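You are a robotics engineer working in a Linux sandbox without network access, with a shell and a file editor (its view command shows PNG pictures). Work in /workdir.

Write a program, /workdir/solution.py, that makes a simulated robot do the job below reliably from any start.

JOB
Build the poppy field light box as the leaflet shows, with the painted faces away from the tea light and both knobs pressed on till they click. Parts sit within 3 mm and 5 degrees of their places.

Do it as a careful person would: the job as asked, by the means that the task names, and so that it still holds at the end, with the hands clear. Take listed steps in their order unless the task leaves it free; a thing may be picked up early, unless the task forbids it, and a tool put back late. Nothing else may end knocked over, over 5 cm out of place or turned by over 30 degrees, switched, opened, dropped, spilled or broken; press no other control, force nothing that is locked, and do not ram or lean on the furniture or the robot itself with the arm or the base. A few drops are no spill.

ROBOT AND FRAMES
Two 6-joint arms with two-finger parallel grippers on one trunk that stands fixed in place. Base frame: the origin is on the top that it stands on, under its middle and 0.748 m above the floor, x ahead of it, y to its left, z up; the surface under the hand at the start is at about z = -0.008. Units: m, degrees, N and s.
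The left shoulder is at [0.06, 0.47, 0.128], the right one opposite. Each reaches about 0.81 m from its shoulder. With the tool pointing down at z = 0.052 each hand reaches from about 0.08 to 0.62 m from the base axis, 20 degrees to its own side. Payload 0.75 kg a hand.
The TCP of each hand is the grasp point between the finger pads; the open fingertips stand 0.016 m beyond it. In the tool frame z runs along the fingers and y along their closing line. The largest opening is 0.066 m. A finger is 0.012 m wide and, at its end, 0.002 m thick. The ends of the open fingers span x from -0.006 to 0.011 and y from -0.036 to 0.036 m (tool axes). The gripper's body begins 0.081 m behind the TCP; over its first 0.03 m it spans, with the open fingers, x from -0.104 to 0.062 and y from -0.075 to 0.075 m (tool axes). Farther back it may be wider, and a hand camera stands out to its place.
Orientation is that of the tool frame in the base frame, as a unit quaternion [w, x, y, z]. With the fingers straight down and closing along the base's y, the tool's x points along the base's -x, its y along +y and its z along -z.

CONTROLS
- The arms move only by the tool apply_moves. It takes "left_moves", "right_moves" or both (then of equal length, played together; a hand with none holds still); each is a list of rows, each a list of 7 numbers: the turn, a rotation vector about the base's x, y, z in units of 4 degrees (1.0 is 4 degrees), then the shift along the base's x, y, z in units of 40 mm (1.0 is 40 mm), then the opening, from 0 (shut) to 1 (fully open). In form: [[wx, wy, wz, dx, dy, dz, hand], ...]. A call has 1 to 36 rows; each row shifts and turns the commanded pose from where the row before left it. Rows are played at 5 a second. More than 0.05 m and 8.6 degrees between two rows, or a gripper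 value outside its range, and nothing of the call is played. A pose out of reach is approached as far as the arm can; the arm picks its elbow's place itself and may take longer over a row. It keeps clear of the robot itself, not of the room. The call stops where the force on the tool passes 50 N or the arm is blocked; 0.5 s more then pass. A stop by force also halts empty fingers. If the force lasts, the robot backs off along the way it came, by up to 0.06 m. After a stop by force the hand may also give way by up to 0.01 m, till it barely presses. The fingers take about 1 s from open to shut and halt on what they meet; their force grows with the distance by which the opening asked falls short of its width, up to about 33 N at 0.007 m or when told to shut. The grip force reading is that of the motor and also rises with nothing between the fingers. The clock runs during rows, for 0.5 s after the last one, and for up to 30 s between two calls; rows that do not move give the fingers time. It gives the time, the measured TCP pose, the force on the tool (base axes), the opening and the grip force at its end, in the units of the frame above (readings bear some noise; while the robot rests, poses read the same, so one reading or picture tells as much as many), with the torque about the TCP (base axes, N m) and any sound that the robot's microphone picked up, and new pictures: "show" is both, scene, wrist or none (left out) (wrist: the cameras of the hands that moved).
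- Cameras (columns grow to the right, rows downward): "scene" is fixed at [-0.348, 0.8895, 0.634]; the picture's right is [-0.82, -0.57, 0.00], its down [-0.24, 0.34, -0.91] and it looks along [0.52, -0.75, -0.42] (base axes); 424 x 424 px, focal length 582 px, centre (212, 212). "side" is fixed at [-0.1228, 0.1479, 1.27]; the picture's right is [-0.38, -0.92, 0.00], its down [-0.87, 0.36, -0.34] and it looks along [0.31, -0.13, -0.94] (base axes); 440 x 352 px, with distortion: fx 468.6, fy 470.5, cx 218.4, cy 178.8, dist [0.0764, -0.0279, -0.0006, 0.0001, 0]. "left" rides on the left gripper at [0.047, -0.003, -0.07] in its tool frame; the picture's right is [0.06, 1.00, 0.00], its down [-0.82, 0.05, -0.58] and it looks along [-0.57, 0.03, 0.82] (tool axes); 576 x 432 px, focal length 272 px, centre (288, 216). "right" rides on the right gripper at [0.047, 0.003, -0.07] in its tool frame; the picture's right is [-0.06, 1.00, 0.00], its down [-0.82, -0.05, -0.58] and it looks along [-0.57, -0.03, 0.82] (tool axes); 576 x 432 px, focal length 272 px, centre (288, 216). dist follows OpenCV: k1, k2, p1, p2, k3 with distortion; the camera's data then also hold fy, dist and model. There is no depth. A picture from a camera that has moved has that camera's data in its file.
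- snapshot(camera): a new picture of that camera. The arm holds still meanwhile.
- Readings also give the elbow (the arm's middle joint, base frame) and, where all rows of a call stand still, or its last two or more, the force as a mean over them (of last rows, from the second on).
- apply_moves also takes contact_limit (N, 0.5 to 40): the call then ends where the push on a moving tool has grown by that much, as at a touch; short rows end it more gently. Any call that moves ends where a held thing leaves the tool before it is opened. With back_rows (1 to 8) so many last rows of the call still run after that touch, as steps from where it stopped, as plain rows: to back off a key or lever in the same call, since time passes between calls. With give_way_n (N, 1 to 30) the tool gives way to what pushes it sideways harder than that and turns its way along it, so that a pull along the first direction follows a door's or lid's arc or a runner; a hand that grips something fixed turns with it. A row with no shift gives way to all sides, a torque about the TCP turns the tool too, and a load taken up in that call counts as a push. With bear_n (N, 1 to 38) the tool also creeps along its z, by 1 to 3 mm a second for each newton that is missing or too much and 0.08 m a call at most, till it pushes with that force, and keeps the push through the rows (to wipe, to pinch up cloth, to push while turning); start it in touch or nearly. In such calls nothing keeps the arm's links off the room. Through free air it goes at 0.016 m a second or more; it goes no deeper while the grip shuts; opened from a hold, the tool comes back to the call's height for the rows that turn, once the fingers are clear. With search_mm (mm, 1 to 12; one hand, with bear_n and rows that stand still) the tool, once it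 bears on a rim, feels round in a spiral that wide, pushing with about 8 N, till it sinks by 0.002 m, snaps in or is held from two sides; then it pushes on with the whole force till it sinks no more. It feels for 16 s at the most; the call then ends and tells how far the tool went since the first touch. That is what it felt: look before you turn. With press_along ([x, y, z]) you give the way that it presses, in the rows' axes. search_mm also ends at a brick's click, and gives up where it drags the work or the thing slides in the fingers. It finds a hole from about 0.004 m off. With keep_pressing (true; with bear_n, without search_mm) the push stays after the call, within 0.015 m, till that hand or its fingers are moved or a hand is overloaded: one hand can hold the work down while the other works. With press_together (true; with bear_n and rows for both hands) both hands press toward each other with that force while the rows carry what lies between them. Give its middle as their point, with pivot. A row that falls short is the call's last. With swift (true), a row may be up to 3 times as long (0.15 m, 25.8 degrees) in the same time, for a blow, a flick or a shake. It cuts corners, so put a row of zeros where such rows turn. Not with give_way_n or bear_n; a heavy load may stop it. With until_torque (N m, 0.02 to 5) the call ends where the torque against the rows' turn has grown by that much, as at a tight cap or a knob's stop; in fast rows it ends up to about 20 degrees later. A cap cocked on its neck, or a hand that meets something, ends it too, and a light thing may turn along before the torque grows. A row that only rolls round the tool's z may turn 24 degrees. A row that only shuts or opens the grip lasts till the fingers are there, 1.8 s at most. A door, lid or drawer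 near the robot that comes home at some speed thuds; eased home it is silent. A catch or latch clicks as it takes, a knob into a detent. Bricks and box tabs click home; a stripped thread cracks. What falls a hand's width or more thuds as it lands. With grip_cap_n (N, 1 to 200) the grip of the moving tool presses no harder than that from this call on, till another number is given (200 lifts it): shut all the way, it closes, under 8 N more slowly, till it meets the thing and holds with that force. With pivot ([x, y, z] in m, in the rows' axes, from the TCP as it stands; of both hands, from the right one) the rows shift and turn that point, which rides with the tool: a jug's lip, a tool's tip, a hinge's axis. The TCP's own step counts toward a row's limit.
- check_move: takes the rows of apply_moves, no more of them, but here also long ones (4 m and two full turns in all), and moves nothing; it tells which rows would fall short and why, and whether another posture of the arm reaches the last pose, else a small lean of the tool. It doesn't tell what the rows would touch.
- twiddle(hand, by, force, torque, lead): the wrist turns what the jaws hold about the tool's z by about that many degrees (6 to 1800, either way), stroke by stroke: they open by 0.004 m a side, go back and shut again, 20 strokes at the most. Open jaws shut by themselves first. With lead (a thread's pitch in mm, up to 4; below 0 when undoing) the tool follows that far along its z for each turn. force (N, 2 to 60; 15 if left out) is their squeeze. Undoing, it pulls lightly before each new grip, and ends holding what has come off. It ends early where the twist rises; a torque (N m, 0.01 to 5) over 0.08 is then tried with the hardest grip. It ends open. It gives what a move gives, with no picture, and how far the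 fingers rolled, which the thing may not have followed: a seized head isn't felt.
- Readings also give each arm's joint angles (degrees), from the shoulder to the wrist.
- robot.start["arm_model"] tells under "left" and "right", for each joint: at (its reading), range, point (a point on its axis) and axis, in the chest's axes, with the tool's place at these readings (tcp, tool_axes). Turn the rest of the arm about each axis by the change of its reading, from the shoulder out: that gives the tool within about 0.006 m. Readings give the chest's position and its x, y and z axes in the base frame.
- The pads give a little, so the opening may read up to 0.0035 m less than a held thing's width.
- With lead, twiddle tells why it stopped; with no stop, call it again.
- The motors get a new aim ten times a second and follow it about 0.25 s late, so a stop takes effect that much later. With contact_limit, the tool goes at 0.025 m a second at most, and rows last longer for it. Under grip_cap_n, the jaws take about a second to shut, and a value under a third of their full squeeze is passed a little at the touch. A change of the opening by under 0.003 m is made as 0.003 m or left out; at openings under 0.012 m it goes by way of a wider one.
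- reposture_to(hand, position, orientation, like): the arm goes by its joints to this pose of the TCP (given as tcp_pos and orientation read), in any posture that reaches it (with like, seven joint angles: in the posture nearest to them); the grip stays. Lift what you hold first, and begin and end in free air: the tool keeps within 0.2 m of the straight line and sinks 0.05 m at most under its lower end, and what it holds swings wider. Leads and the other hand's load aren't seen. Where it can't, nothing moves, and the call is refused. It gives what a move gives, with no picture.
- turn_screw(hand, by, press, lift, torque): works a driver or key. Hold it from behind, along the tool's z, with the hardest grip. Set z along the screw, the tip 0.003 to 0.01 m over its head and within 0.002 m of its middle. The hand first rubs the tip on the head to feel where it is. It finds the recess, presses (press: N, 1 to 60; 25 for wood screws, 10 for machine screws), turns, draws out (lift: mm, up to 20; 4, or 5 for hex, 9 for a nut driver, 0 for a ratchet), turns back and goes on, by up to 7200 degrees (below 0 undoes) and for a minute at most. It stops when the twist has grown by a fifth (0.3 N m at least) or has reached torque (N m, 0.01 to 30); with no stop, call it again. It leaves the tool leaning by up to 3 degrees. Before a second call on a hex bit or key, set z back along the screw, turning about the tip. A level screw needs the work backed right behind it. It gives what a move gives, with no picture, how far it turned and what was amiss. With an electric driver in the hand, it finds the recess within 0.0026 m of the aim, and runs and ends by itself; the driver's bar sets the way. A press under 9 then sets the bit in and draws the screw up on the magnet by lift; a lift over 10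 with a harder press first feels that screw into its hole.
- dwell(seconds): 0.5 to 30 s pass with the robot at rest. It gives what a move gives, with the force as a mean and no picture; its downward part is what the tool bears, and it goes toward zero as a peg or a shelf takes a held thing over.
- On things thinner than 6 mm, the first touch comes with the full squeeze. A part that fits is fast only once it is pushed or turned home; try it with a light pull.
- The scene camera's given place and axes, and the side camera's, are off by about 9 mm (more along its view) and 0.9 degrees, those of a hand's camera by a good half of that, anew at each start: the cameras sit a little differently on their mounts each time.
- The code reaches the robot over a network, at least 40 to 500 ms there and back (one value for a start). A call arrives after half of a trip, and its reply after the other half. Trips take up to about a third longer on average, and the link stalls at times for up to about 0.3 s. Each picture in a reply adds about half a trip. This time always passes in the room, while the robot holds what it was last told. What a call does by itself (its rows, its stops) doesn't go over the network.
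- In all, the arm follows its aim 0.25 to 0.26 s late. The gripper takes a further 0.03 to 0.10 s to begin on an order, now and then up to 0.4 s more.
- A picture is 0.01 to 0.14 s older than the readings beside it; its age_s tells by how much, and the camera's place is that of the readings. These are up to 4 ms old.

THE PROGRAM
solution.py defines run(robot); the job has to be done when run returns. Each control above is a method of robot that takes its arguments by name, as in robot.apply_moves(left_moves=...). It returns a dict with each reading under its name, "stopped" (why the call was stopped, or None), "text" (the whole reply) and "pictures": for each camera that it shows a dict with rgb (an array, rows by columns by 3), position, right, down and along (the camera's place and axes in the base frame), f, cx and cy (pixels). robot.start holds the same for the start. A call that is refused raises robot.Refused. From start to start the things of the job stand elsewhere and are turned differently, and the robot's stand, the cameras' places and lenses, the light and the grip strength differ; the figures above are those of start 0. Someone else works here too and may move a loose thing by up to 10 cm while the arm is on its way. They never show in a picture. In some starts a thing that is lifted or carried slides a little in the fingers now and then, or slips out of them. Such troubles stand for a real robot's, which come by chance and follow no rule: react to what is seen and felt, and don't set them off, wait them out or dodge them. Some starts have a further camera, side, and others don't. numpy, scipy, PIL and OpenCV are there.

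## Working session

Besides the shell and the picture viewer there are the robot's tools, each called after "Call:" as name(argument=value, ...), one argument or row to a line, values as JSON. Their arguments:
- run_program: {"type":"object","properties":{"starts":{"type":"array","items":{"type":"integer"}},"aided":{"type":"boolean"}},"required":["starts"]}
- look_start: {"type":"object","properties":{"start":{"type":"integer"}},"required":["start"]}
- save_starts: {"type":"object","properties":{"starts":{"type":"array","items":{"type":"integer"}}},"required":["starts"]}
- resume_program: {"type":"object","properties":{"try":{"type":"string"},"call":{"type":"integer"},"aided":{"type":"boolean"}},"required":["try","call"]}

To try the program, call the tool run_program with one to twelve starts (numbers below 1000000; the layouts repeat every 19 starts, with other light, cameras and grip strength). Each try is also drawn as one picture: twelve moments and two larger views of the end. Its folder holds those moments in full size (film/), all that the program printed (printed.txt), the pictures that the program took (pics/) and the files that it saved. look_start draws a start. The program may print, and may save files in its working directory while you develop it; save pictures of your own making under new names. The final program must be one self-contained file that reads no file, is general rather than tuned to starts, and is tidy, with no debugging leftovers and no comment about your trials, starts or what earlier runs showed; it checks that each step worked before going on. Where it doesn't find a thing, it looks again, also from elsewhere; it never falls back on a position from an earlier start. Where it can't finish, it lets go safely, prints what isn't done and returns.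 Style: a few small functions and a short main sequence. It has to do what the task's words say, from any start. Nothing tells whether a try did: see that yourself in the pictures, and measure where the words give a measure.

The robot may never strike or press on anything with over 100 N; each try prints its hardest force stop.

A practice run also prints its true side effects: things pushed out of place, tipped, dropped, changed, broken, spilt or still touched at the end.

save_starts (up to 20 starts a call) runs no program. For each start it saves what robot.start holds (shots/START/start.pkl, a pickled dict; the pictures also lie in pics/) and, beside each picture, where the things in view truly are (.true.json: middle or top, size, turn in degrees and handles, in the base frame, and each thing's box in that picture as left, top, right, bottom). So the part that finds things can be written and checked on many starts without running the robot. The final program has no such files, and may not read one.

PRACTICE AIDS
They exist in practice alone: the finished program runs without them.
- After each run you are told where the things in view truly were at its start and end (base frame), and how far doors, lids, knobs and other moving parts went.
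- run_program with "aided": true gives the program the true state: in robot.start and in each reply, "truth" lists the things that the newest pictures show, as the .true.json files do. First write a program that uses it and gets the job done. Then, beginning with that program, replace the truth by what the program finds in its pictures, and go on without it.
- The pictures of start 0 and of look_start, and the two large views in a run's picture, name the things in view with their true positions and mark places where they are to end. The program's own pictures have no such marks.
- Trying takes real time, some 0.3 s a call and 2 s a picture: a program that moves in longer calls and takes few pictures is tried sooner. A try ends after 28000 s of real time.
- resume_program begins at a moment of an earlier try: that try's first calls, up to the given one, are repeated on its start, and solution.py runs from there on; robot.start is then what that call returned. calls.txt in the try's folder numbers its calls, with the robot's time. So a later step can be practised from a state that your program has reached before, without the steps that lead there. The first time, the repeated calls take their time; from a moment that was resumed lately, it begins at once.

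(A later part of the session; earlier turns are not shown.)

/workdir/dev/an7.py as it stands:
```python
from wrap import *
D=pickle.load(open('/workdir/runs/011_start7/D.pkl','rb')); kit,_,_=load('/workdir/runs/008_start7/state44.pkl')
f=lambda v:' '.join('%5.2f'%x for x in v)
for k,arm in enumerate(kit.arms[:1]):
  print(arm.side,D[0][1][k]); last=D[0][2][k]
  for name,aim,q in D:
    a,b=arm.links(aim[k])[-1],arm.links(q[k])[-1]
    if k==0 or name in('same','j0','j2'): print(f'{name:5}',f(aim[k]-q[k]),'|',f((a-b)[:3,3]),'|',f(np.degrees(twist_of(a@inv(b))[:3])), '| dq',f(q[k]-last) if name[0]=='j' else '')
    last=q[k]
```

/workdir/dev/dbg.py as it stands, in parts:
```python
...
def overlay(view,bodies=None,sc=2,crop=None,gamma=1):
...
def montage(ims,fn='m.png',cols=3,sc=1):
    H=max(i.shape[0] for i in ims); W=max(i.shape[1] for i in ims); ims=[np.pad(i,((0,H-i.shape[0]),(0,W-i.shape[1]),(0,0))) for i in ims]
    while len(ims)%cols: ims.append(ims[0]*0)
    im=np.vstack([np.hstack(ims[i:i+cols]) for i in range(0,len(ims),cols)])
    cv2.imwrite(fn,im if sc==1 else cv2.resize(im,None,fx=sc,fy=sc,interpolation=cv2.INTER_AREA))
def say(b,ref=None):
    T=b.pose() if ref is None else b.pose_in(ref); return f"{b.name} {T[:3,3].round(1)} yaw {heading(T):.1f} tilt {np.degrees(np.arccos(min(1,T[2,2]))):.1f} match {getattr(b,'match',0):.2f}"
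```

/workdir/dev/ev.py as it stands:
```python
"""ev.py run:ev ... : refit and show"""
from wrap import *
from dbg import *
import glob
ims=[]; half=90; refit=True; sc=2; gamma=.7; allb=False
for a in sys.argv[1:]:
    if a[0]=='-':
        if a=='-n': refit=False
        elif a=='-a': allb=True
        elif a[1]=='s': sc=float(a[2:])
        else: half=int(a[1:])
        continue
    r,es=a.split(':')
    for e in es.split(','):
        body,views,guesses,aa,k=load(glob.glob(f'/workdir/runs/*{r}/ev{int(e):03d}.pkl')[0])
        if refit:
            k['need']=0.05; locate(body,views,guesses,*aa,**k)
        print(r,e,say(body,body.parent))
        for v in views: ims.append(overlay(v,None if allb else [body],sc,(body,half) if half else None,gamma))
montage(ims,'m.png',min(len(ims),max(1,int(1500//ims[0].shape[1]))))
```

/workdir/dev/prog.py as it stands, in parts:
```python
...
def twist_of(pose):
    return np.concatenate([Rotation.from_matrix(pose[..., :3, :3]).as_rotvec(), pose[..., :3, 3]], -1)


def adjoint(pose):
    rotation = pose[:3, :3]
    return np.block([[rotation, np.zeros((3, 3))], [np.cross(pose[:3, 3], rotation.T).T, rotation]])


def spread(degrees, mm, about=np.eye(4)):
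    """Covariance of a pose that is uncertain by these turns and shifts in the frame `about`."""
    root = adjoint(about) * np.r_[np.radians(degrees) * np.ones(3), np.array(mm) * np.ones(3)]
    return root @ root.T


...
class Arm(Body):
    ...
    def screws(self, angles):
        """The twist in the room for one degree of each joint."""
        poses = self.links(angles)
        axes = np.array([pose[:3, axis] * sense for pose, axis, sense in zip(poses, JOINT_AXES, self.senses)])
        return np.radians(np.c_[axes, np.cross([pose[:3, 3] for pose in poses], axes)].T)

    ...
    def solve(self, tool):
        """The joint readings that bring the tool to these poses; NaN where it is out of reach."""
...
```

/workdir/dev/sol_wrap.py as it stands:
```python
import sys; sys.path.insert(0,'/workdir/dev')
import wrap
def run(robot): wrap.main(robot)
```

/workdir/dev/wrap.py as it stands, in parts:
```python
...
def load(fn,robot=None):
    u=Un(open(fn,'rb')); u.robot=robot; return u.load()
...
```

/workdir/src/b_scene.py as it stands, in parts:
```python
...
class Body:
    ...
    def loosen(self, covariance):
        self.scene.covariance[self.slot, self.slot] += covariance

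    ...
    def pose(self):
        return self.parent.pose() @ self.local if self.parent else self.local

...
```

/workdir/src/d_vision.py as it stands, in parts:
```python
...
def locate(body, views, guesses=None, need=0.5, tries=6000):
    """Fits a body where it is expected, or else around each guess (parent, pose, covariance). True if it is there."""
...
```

```bash
cd /workdir/dev; sed -i 's/010_start7/011_start7/; s/enumerate(kit.arms)/enumerate(kit.arms[:1])/' an7.py; python an7.py | grep -v back; head -12 ../runs/011_start7/calls.txt; tail -5 ../runs/011_start7/calls.txt; head -5 ../runs/011_start7/dev.txt
```

```text
left [ 67.56  28.08  49.78   1.5  108.34 107.72]
same  -0.14 -1.71 -1.07 -0.09  0.10 -0.26 |  0.61  2.19 19.37 | -2.42 -1.15 -0.10 | dq 
same  -0.03 -1.80 -1.04 -0.08 -0.08 -0.16 | -0.11  1.43 19.91 | -2.64 -1.24 -0.11 | dq 
same  -0.06 -2.15 -0.51 -0.19 -0.38 -0.24 |  0.16  2.47 20.14 | -2.70 -1.38 -0.13 | dq 
same  -0.04 -1.88 -0.92 -0.08 -0.19 -0.27 | -0.01  1.56 19.97 | -2.70 -1.27 -0.20 | dq 
same   0.05 -2.20 -0.42 -0.29 -0.45 -0.15 | -0.41  2.26 20.17 | -2.70 -1.50 -0.12 | dq 
same   0.04 -2.08 -0.54 -0.18 -0.50 -0.25 | -0.35  1.57 19.71 | -2.78 -1.42 -0.23 | dq 
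same  -0.05 -1.91 -0.83 -0.19 -0.27 -0.28 |  0.35  1.67 19.84 | -2.69 -1.38 -0.18 | dq 
same   0.05 -2.28 -0.21 -0.29 -0.56 -0.15 | -0.49  2.49 19.70 | -2.67 -1.48 -0.12 | dq 
hold   0.03 -2.29 -0.02 -0.25 -0.58 -0.15 | -0.62  2.85 18.92 | -2.55 -1.39 -0.12 | dq 
hold   0.03 -2.29 -0.02 -0.25 -0.58 -0.15 | -0.62  2.85 18.92 | -2.55 -1.39 -0.12 | dq 
hold   0.03 -2.29 -0.02 -0.25 -0.58 -0.15 | -0.62  2.85 18.92 | -2.55 -1.39 -0.12 | dq 
j0    -0.05 -2.29 -0.02 -0.25 -0.58 -0.05 | -0.02  3.11 18.92 | -2.54 -1.39  0.07 | dq  0.00  0.00  0.00 -0.00  0.00 -0.10
j0    -0.13 -2.29 -0.02 -0.25 -0.58 -0.05 |  0.58  3.38 18.92 | -2.54 -1.39  0.15 | dq  0.00  0.00  0.00  0.00  0.00  0.00
j0    -0.14 -2.31 -0.03 -0.23 -0.57  0.04 |  0.59  3.42 19.06 | -2.56 -1.39  0.24 | dq -0.07  0.01  0.01 -0.02 -0.01 -0.09
j0    -0.14 -2.31 -0.03 -0.24 -0.57  0.13 |  0.63  3.45 19.06 | -2.55 -1.40  0.34 | dq -0.08  0.00 -0.00  0.00 -0.00 -0.09
j0    -0.15 -1.86 -0.12  0.06 -0.13  0.04 | -0.40  3.48 15.91 | -1.95 -0.81  0.18 | dq -0.07 -0.45  0.09 -0.30 -0.44  0.08
j0    -0.25 -1.86 -0.10  0.11 -0.09  0.05 |  0.07  3.86 15.82 | -1.92 -0.74  0.26 | dq  0.01 -0.00 -0.01 -0.05 -0.04 -0.00
j0    -0.31 -1.82 -0.14  0.11 -0.08  0.01 |  0.56  3.96 15.69 | -1.91 -0.74  0.28 | dq -0.02 -0.03  0.03 -0.00 -0.01  0.04
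j0    -0.35 -1.77 -0.24  0.12 -0.02  0.02 |  0.90  4.01 15.79 | -1.90 -0.73  0.34 | dq -0.03 -0.05  0.10 -0.01 -0.06 -0.02
j0    -0.35 -1.74 -0.31  0.12 -0.00  0.04 |  0.92  3.86 15.85 | -1.91 -0.74  0.36 | dq -0.09 -0.03  0.07  0.00 -0.02 -0.02
j0    -0.12 -1.79 -0.24 -0.09 -0.02  0.06 | -0.23  3.54 15.89 | -1.82 -0.93  0.20 | dq -0.31  0.05 -0.07  0.21  0.01 -0.02
j0    -0.05 -1.71 -0.35 -0.06  0.10  0.02 | -0.85  3.28 15.85 | -1.76 -0.87  0.08 | dq -0.15 -0.07  0.11 -0.03 -0.12  0.04
j0    -0.13 -1.71 -0.35 -0.06  0.10  0.02 | -0.26  3.56 15.85 | -1.76 -0.87  0.16 | dq  0.00  0.00  0.00  0.00  0.00  0.00
x      0.02 -2.00 -0.76 -0.28 -0.23 -0.26 | -0.03  2.04 20.13 | -2.62 -1.44 -0.21 | dq 
j3     0.02 -1.99 -0.74 -0.36 -0.22 -0.26 |  0.17  2.16 20.01 | -2.57 -1.50 -0.19 | dq -0.00 -0.01 -0.02 -0.00 -0.00 -0.00
j3     0.02 -1.99 -0.74 -0.44 -0.22 -0.26 |  0.41  2.26 20.01 | -2.53 -1.57 -0.17 | dq  0.00  0.00  0.00  0.00  0.00  0.00
j3     0.01 -1.98 -0.56 -0.14 -0.22 -0.17 | -0.56  2.25 19.00 | -2.47 -1.24 -0.14 | dq  0.01 -0.01 -0.19 -0.37 -0.00 -0.10
j3     0.01 -1.98 -0.56 -0.22 -0.22 -0.17 | -0.32  2.36 19.00 | -2.43 -1.31 -0.12 | dq  0.00  0.00  0.00  0.00  0.00  0.00
j3     0.01 -1.98 -0.56 -0.30 -0.22 -0.17 | -0.07  2.47 19.00 | -2.40 -1.38 -0.10 | dq  0.00  0.00  0.00  0.00  0.00  0.00
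j3    -0.00 -1.85 -0.54 -0.39 -0.13 -0.17 |  0.24  2.74 17.89 | -2.15 -1.36 -0.07 | dq  0.01 -0.13 -0.02  0.01 -0.10  0.01
j3     0.01 -1.85 -0.52 -0.25 -0.12 -0.14 | -0.29  2.59 17.83 | -2.18 -1.23 -0.08 | dq -0.01  0.00 -0.01 -0.22 -0.01 -0.03
j3     0.01 -1.85 -0.52 -0.33 -0.12 -0.14 | -0.05  2.70 17.83 | -2.15 -1.30 -0.06 | dq  0.00  0.00  0.00  0.00  0.00  0.00
j3     0.00 -1.84 -0.54 -0.20 -0.13 -0.18 | -0.37  2.44 17.85 | -2.22 -1.19 -0.13 | dq  0.00 -0.01  0.02 -0.21  0.01  0.04
j3     0.01 -1.84 -0.54 -0.28 -0.12 -0.18 | -0.20  2.54 17.86 | -2.19 -1.26 -0.12 | dq -0.01  0.00 -0.00 -0.00 -0.00 -0.00
j3     0.01 -1.84 -0.54 -0.36 -0.12 -0.18 |  0.05  2.65 17.87 | -2.15 -1.33 -0.10 | dq  0.00  0.00  0.00  0.00  0.00  0.00
j3    -0.02 -1.84 -0.53 -0.12 -0.11 -0.16 | -0.49  2.49 17.79 | -2.22 -1.11 -0.11 | dq  0.03 -0.00 -0.01 -0.32 -0.01 -0.02
x      0.09 -1.99 -0.74 -0.39 -0.29 -0.09 | -0.13  1.77 19.99 | -2.61 -1.57 -0.07 | dq 
j4     0.13 -1.96 -0.73 -0.41 -0.29 -0.07 | -0.41  1.62 19.75 | -2.57 -1.57 -0.09 | dq -0.04 -0.03 -0.01  0.01 -0.09 -0.02
j4     0.14 -1.97 -0.22 -0.10 -0.37 -0.08 | -1.76  1.96 17.30 | -2.30 -1.12 -0.19 | dq -0.01  0.01 -0.51 -0.31 -0.00  0.01
j4     0.13 -1.97 -0.22  0.01 -0.44 -0.07 | -1.93  1.60 17.30 | -2.41 -1.06 -0.20 | dq  0.01  0.00 -0.00 -0.11 -0.00 -0.01
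j4     0.13 -1.97 -0.22  0.01 -0.52 -0.07 | -1.82  1.35 17.30 | -2.48 -1.09 -0.20 | dq  0.00  0.00  0.00  0.00  0.00  0.00
j4     0.09 -1.97 -0.22  0.02 -0.60 -0.08 | -1.42  1.22 17.31 | -2.56 -1.11 -0.18 | dq  0.04  0.00 -0.00 -0.01 -0.00  0.02
j4     0.10 -1.97 -0.22  0.02 -0.47 -0.08 | -1.69  1.61 17.36 | -2.44 -1.06 -0.19 | dq -0.01  0.00  0.00  0.00 -0.21 -0.00
j4     0.08 -1.98 -0.21  0.05 -0.22 -0.09 | -2.00  2.46 17.42 | -2.23 -0.93 -0.18 | dq  0.02  0.01 -0.01 -0.03 -0.33  0.01
j4     0.08 -1.97 -0.23  0.05 -0.25 -0.09 | -1.93  2.31 17.48 | -2.27 -0.95 -0.18 | dq -0.00 -0.01  0.03  0.00 -0.05 -0.00
j4     0.08 -1.97 -0.23  0.05 -0.33 -0.09 | -1.82  2.06 17.48 | -2.34 -0.98 -0.18 | dq  0.00  0.00  0.00  0.00  0.00  0.00
j4     0.10 -1.77 -0.42 -0.00  0.01 -0.08 | -1.95  2.39 16.78 | -2.00 -0.89 -0.18 | dq -0.02 -0.20  0.19  0.06 -0.42 -0.00
j4     0.08 -1.75 -0.40  0.04 -0.04 -0.08 | -1.89  2.25 16.53 | -2.02 -0.85 -0.18 | dq  0.02 -0.02 -0.02 -0.04 -0.03  0.00
j4     0.08 -1.75 -0.40  0.04 -0.12 -0.08 | -1.77  1.99 16.53 | -2.09 -0.89 -0.18 | dq  0.00  0.00  0.00  0.00  0.00  0.00
x     -0.13 -2.10 -0.54  0.04 -0.41 -0.14 |  0.08  2.12 19.96 | -2.82 -1.20 -0.02 | dq 
j2    -0.11 -2.06 -0.58  0.04 -0.40 -0.13 |  0.00  1.96 19.76 | -2.80 -1.19 -0.03 | dq -0.02 -0.05 -0.04 -0.00 -0.01 -0.01
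j2    -0.10 -2.04 -0.17  0.02 -0.39 -0.07 | -0.38  2.77 17.64 | -2.39 -1.03  0.02 | dq -0.01 -0.01 -0.49  0.02 -0.01 -0.06
j2    -0.11 -2.04 -0.25  0.02 -0.29 -0.06 | -0.41  2.97 18.03 | -2.37 -1.02  0.04 | dq  0.00 -0.00  0.00  0.00 -0.10 -0.01
j2    -0.11 -2.04 -0.33  0.02 -0.29 -0.06 | -0.35  2.82 18.43 | -2.44 -1.05  0.04 | dq  0.00  0.00  0.00  0.00  0.00  0.00
j2    -0.11 -2.04 -0.41  0.02 -0.29 -0.06 | -0.29  2.68 18.83 | -2.52 -1.09  0.04 | dq  0.00  0.00  0.00  0.00  0.00  0.00
j2    -0.11 -2.04 -0.49  0.02 -0.29 -0.06 | -0.23  2.54 19.24 | -2.59 -1.12  0.04 | dq  0.00  0.00  0.00  0.00  0.00  0.00
j2    -0.11 -2.04 -0.57  0.02 -0.29 -0.06 | -0.16  2.40 19.64 | -2.66 -1.15  0.04 | dq  0.00  0.00  0.00  0.00  0.00  0.00
j2    -0.09 -2.06 -0.28  0.01 -0.30 -0.05 | -0.50  2.95 18.37 | -2.42 -1.05  0.04 | dq -0.01  0.02 -0.37  0.01  0.01 -0.00
j2    -0.09 -2.06 -0.36  0.01 -0.30 -0.05 | -0.44  2.81 18.77 | -2.50 -1.08  0.04 | dq  0.00  0.00  0.00  0.00  0.00  0.00
j2    -0.11 -2.06 -0.32  0.06 -0.32 -0.06 | -0.43  2.83 18.58 | -2.50 -1.04  0.04 | dq  0.02 -0.00 -0.12 -0.04  0.02  0.00
j2    -0.12 -2.08 -0.33  0.06 -0.35 -0.06 | -0.38  2.81 18.78 | -2.54 -1.06  0.04 | dq  0.00  0.02 -0.08  0.00  0.03  0.00
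j2    -0.12 -2.08 -0.41  0.06 -0.35 -0.06 | -0.32  2.67 19.19 | -2.62 -1.09  0.04 | dq  0.00  0.00  0.00  0.00  0.00  0.00
x     -0.14 -1.95 -0.74 -0.08 -0.21 -0.22 |  0.57  2.28 19.70 | -2.63 -1.24 -0.05 | dq 
j1    -0.14 -1.94 -0.61 -0.09 -0.18 -0.16 |  0.42  2.66 18.95 | -2.47 -1.17  0.00 | dq -0.00 -0.09 -0.14  0.01 -0.03 -0.06
j1    -0.14 -2.02 -0.61 -0.09 -0.18 -0.16 |  0.35  2.83 19.60 | -2.54 -1.21  0.00 | dq  0.00  0.00  0.00  0.00  0.00  0.00
j1    -0.14 -2.08 -0.34 -0.04 -0.24 -0.16 | -0.02  3.26 18.75 | -2.41 -1.11 -0.00 | dq -0.00 -0.02 -0.27 -0.04  0.05 -0.01
j1    -0.06 -1.93 -0.36 -0.05 -0.21 -0.05 | -0.54  2.78 17.59 | -2.26 -1.05  0.02 | dq -0.08 -0.23  0.02  0.01 -0.02 -0.11
j1    -0.05 -2.01 -0.36 -0.05 -0.21 -0.04 | -0.69  2.94 18.25 | -2.33 -1.08  0.02 | dq -0.01  0.00 -0.00 -0.00 -0.00 -0.00
j1    -0.04 -1.97 -0.35 -0.05 -0.22 -0.04 | -0.68  2.86 17.93 | -2.30 -1.07  0.02 | dq -0.00 -0.12 -0.00  0.00  0.01 -0.00
j1    -0.04 -2.04 -0.35 -0.05 -0.22 -0.04 | -0.75  3.02 18.52 | -2.37 -1.10  0.02 | dq -0.00 -0.01 -0.00  0.00  0.00  0.00
j1    -0.04 -2.12 -0.35 -0.05 -0.22 -0.04 | -0.82  3.20 19.17 | -2.44 -1.13  0.02 | dq  0.00  0.00  0.00  0.00  0.00  0.00
j1    -0.05 -2.22 -0.15 -0.06 -0.30 -0.04 | -0.91  3.55 18.97 | -2.43 -1.13  0.02 | dq  0.01  0.02 -0.20  0.00  0.08  0.00
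j1    -0.05 -2.18 -0.15 -0.06 -0.31 -0.05 | -0.83  3.49 18.64 | -2.40 -1.12  0.02 | dq  0.00 -0.12 -0.00  0.00  0.01  0.00
j1    -0.05 -2.26 -0.15 -0.06 -0.31 -0.05 | -0.91  3.66 19.29 | -2.47 -1.15  0.02 | dq  0.00  0.00  0.00  0.00  0.00  0.00
j1    -0.02 -2.35 -0.05 -0.06 -0.40 -0.10 | -1.20  3.67 19.53 | -2.54 -1.18 -0.06 | dq -0.03  0.01 -0.10 -0.00  0.09  0.05
x     -0.10 -1.96 -0.74 -0.07 -0.31 -0.19 |  0.36  1.86 19.73 | -2.72 -1.27 -0.07 | dq 
1 1.2 s reposture_to
2 2.8 s reposture_to
3 3.7 s reposture_to
4 4.7 s reposture_to
5 5.6 s reposture_to
6 6.7 s reposture_to
7 7.6 s reposture_to
8 8.6 s reposture_to
9 9.5 s reposture_to
10 10.5 s reposture_to
11 11.4 s reposture_to
12 12.4 s reposture_to
87 80.6 s reposture_to
88 81.7 s reposture_to
89 82.6 s reposture_to
90 83.6 s reposture_to
91 84.5 s reposture_to
calls 91 pics 0 sim 84 real 48 cpu 0
```

```bash
cd /workdir; cp dev/sol_wrap.py solution.py
cd dev; python ev.py -0 -a -s1.3 008_start4:38,39 008_start7:96
```

```text
008_start4 38 base [187.6   8.1  -0. ] yaw -166.9 tilt 0.0 match 0.40
008_start4 39 base [198.6   3.5  -0. ] yaw -165.4 tilt 0.0 match 0.56
008_start7 96 base [228.7  41.5   0. ] yaw -12.6 tilt 0.0 match 0.14
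```

View /workdir/dev/m.png

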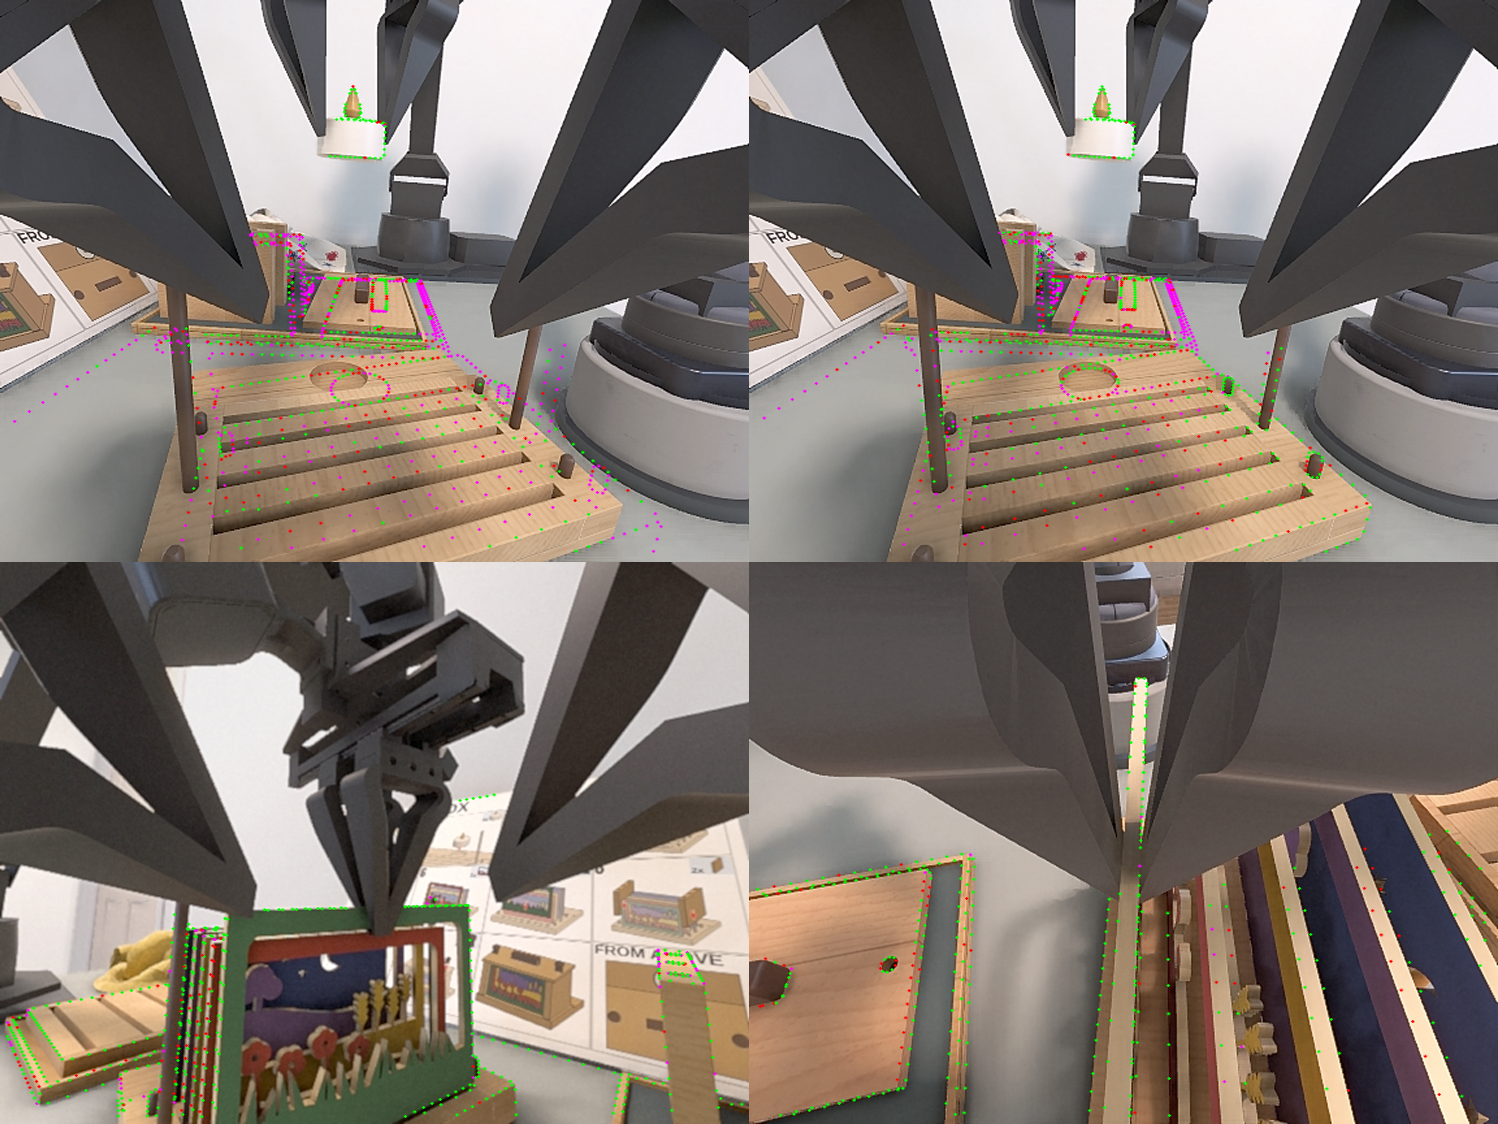

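```bash
cd /workdir/dev; cat > an8.py <<'EOF'
from wrap import *
from dbg import *
body,views,g,a,k=load('/workdir/runs/008_start4/ev037.pkl'); kit=body.scene; v=views[0]; arm=v.arm
print(arm.q,arm.local,np.sqrt(np.diag(kit.covariance)[arm.slot]))
before=arm.tool.pose(); arm.tool.loosen(spread(2,6))
for b in (kit.base,kit.tray,kit.leaflet,kit.base): print(locate(b,views),say(b))
tw=twist_of(inv(before)@arm.tool.pose()); print('tool err',np.degrees(tw[:3]),tw[3:]); print('as joints',arm.solve(arm.tool.pose()@np.eye(4))-arm.q, np.linalg.solve(adjoint(inv(before))@arm.screws(arm.q),tw))
print(twist_of(arm.camera.local)); montage([overlay(v,None,2)],'m.png',1)
EOF
python an8.py; grep "travel.*left" ../runs/008_start4/dev.txt;  grep -B1 -A3 " l  " ../runs/008_start4/dev.txt | grep base
```

```text
[ 62.5   -0.84 123.52  44.16  30.32 -69.06] [-3.98 -1.4   0.73  2.47  3.03 -3.68] [0.09 0.11 0.16 0.05 0.1  0.5 ]
True base [187.5   8.1  -5.5] yaw -166.8 tilt 0.0 match 0.93
True parts board [ 239.7 -236.5   -5.5] yaw -94.8 tilt 0.0 match 0.95
False leaflet [420.2 -24.3  -5.5] yaw -93.5 tilt 0.0 match 0.32
True base [187.5   8.1  -5.5] yaw -166.8 tilt 0.0 match 0.94
tool err [ 4.03 -0.27 -0.84] [ 5.76 -5.84  3.58]
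as joints [ 0. -0.  0.  0. -0. -0.] [-1.47  0.92  0.26  5.63  3.66 -5.62]
[ -0.49  -0.43   1.47  48.06  -4.97 -74.9 ]
  travel c2 left [ 38. -14.  98.   0.  97.   3.] err [ 0.   0.6 -0.   0.1  0.1  0.2]
  travel c29 left [ 51.  -7.  87.   8. 113.  31.] err [ 0.1  0.7  0.2  0.1  0.1 -0.1]
  travel c31 left [ 84.  14.  93. -30.  96. -49.] err [-0.1  0.1  0.4 -0.3 -0.6 -0.3]
  travel c33 left [  38.   -1.  105.   14.   80. -107.] err [-0.  -0.7 -0.  -0.1  0.7 -0.1]
  travel c35 left [81. 15. 83. -4. 74. 22.] err [ 0.2  0.9 -0.4 -0.2 -0.2  0.2]
  travel c38 left [112.   5. 113. -60. 106. -52.] err [-0.1 -0.5  0.4  0.9 -0.1 -0. ]
  travel c40 left [ 41. -14.  97.  -3.  94.   6.] err [-0.5 -0.7 -0.1 -0.3 -0.2 -0.1]
  travel c57 left [ 63.  -1. 124.  44.  30. -69.] err [ 0.2  0.8 -0.  -0.6  0.9  0.2]
  ev015 c30 l  ok  base [179.3  11.   -0. ] yaw -165.9 tilt 0.0 match 0.83 on table n [199] 0.2s
  ev018 c32 l  ok  base [188.3   8.4  -0. ] yaw -166.9 tilt 0.0 match 0.95 on table n [203] 0.1s
  ev020 c34 l  ok  base [187.9   7.9  -0. ] yaw -166.9 tilt 0.0 match 0.55 on table n [262] 0.1s
  ev021 c36 l  BAD base [187.9   7.9  -0. ] yaw -166.9 tilt 0.0 match 0.35 on table n [406] 0.2s
  ev028 c42 r  ok  base [187.7   8.1  -0. ] yaw -166.8 tilt 0.0 match 0.95 on table n [194] 0.1s
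  ev038 c58 l  BAD base [187.3   8.1  -0. ] yaw -166.8 tilt 0.0 match 0.39 on table n [353] 0.1s
  ev039 c58 l  BAD base [187.3   8.1  -0. ] yaw -166.8 tilt 0.0 match 0.55 on table n [353] 0.1s
  TROUBLE 58 the base is not where it was
```

```bash
cd /workdir/dev; sed -n '1,/STEP 0/p' ../runs/008_start4/dev.txt | grep -v travel | cut -c1-130; python ev.py -0 -a -s0.85 008_start4:15,16,17,19,21,22
```

```text
  ev001 c6 r G36 ok  base [172.9   9.3   0. ] yaw -162.9 tilt 0.0 match 0.95 on table n [471] 3.8s
  ev002 c8 r  ok  base [174.6  11.6   0. ] yaw -163.5 tilt 0.0 match 0.92 on table n [433] 0.2s
  ev003 c11 r  ok  base [170.1  13.1   0. ] yaw -164.7 tilt 0.0 match 0.96 on table n [434] 0.2s
  ev004 c13 r  ok  base [171.   13.2   0. ] yaw -164.9 tilt 0.0 match 0.92 on table n [51] 0.1s
  ev005 c13 r G1 ok  leaflet [405.3 -12.5   0. ] yaw -91.6 tilt 0.0 match 0.75 on table n [43] 0.1s
  ev006 c16 r  ok  leaflet [409.2 -15.6  -0. ] yaw -92.1 tilt 0.0 match 0.55 on table n [73] 0.1s
  ev007 c16 r  ok  base [176.5  11.5   0. ] yaw -165.6 tilt 0.0 match 0.84 on table n [109] 0.1s
  ev008 c19 r  BAD leaflet [409.8 -15.9  -0. ] yaw -92.2 tilt 0.0 match 0.45 on table n [91] 0.1s
  ev009 c21 r  ok  base [174.8  12.2   0. ] yaw -165.4 tilt 0.0 match 0.98 on table n [342] 0.2s
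  ev010 c21 r G4 ok  parts board [ 234.8 -232.6    0. ] yaw -93.7 tilt 0.0 match 0.88 on table n [216] 0.3s
  ev011 c24 r  ok  parts board [ 233.8 -231.4    0. ] yaw -93.4 tilt 0.0 match 0.89 on table n [195] 0.1s
  ev012 c24 r  ok  base [175.  12.   0.] yaw -165.4 tilt 0.0 match 0.85 on table n [474] 0.1s
  ev013 c27 r  ok  parts board [ 235.2 -232.5    0. ] yaw -93.7 tilt 0.0 match 0.92 on table n [152] 0.1s
  ev014 c27 r  ok  base [176.8  11.6  -0. ] yaw -165.6 tilt 0.0 match 0.98 on table n [329] 0.1s
  ev015 c30 l  ok  base [179.3  11.   -0. ] yaw -165.9 tilt 0.0 match 0.83 on table n [199] 0.2s
  ev016 c30 l G4 ok  panel rack [250. 222.   0.] yaw -94.0 tilt 0.0 match 0.93 on table n [585] 0.5s
  ev017 c32 l  ok  panel rack [260.4 218.5   0. ] yaw -94.8 tilt 0.0 match 0.95 on table n [544] 0.2s
  ev018 c32 l  ok  base [188.3   8.4  -0. ] yaw -166.9 tilt 0.0 match 0.95 on table n [203] 0.1s
  ev019 c34 l  ok  panel rack [262.3 217.9   0. ] yaw -95.0 tilt 0.0 match 0.53 on table n [437] 0.1s
  ev020 c34 l  ok  base [187.9   7.9  -0. ] yaw -166.9 tilt 0.0 match 0.55 on table n [262] 0.1s
  ev021 c36 l  BAD base [187.9   7.9  -0. ] yaw -166.9 tilt 0.0 match 0.35 on table n [406] 0.2s
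  ev022 c39 l  ok  panel rack [261.  218.1   0. ] yaw -94.9 tilt 0.0 match 0.77 on table n [157] 0.1s
  ev023 c39 l  ok  panel [ -0.3 -72.1   6.1] yaw -0.0 tilt 0.2 match 0.81 on panel rack n [74] 0.0s
  ev024 c39 l  ok  panel [ -0.4 -36.1   6. ] yaw -0.2 tilt 0.4 match 0.84 on panel rack n [81] 0.0s
  ev025 c39 l  ok  panel [-0.5 -0.3  5.9] yaw -0.4 tilt 0.5 match 0.88 on panel rack n [75] 0.0s
  ev026 c39 l  ok  panel [-0.3 35.6  5.7] yaw -0.3 tilt 0.6 match 0.75 on panel rack n [69] 0.0s
  ev027 c39 l  ok  panel [-0.2 71.7  5.6] yaw -0.2 tilt 0.6 match 0.69 on panel rack n [66] 0.0s
  ev028 c42 r  ok  base [187.7   8.1  -0. ] yaw -166.8 tilt 0.0 match 0.95 on table n [194] 0.1s
  ev029 c42 r  ok  parts board [ 239.8 -236.6   -0. ] yaw -94.8 tilt 0.0 match 0.75 on table n [184] 0.0s
  ev030 c42 r G36 ok  roof [ 171.8 -231.     6. ] yaw 85.2 tilt 0.0 match 0.89 on table n [164] 3.2s
  ev031 c42 r G36 ok  side wall [ 314.2 -160.5    6. ] yaw -4.8 tilt 0.0 match 0.92 on table n [132] 3.1s
  ev032 c42 r G36 ok  side wall [ 309.9 -212.4    6. ] yaw -4.9 tilt 0.0 match 0.93 on table n [132] 3.2s
  ev033 c42 r G4 ok  tea light [ 342.1 -285.4    6. ] yaw -3.4 tilt 0.0 match 0.99 on table n [73] 0.2s
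  ev034 c42 r G52 ok  knob [ 265.7 -252.6    6. ] yaw 0.6 tilt 0.0 match 0.61 on table n [47] 2.0s
  ev035 c42 r G52 ok  knob [ 258.4 -281.1   14. ] yaw -19.8 tilt 83.2 match 0.67 on table n [54] 2.1s
base [187.6   8.1  -5.6] yaw -166.8 tilt 0.0 match 0.95
parts board [ 239.8 -236.5   -5.6] yaw -94.8 tilt 0.0 match 0.75
panel rack [261.4 218.1  -5.6] yaw -94.9 tilt 0.0 match 0.77
leaflet [420.3 -24.4  -5.6] yaw -93.5 tilt 0.0 match 0.45
tea light [ 342.1 -285.4    0.4] yaw -3.4 tilt 0.0 match 0.99
roof [ 171.8 -231.     0.4] yaw 85.2 tilt 0.0 match 0.89
red panel [189.7 224.5   0.6] yaw -94.9 tilt 0.2 match 0.81
blue panel [225.5 221.5   0.6] yaw -95.1 tilt 0.3 match 0.84
purple panel [261.3 218.6   0.4] yaw -95.3 tilt 0.4 match 0.88
green panel [297.  215.3   0.2] yaw -95.3 tilt 0.5 match 0.75
yellow panel [332.9 212.1  -0. ] yaw -95.2 tilt 0.6 match 0.69
side wall [ 314.2 -160.5    0.4] yaw -4.8 tilt 0.0 match 0.92
side wall [ 309.8 -212.4    0.4] yaw -4.9 tilt 0.0 match 0.93
knob [ 265.7 -252.6    0.4] yaw 0.6 tilt 0.0 match 0.61
knob [ 258.4 -281.1    8.4] yaw -19.8 tilt 83.2 match 0.67
[-3.98 -1.39  0.73  2.47  3.02 -3.68] [ 0.41 -0.22 -0.34 -0.25  0.28  0.14] [0.2  0.85 0.45 0.25 0.3  0.28]
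[-1.47 -0.54 -0.34  4.73 -0.45  2.54] [-0.05 -0.45 -0.45  0.18  0.28 -0.07] [0.2  0.85 0.45 0.25 0.3  0.28]
STEP 0 c43 tea light
008_start4 15 base [179.1  11.1  -0. ] yaw -165.8 tilt 0.0 match 0.89
008_start4 16 panel rack [250. 222.  -0.] yaw -94.0 tilt 0.0 match 0.93
008_start4 17 panel rack [260.5 218.4   0. ] yaw -94.8 tilt 0.0 match 0.95
008_start4 19 panel rack [262.1 217.9   0. ] yaw -95.0 tilt 0.0 match 0.52
008_start4 21 base [188.5   7.8  -0. ] yaw -166.9 tilt 0.0 match 0.35
008_start4 22 panel rack [261.1 218.1   0. ] yaw -94.9 tilt 0.0 match 0.76
```

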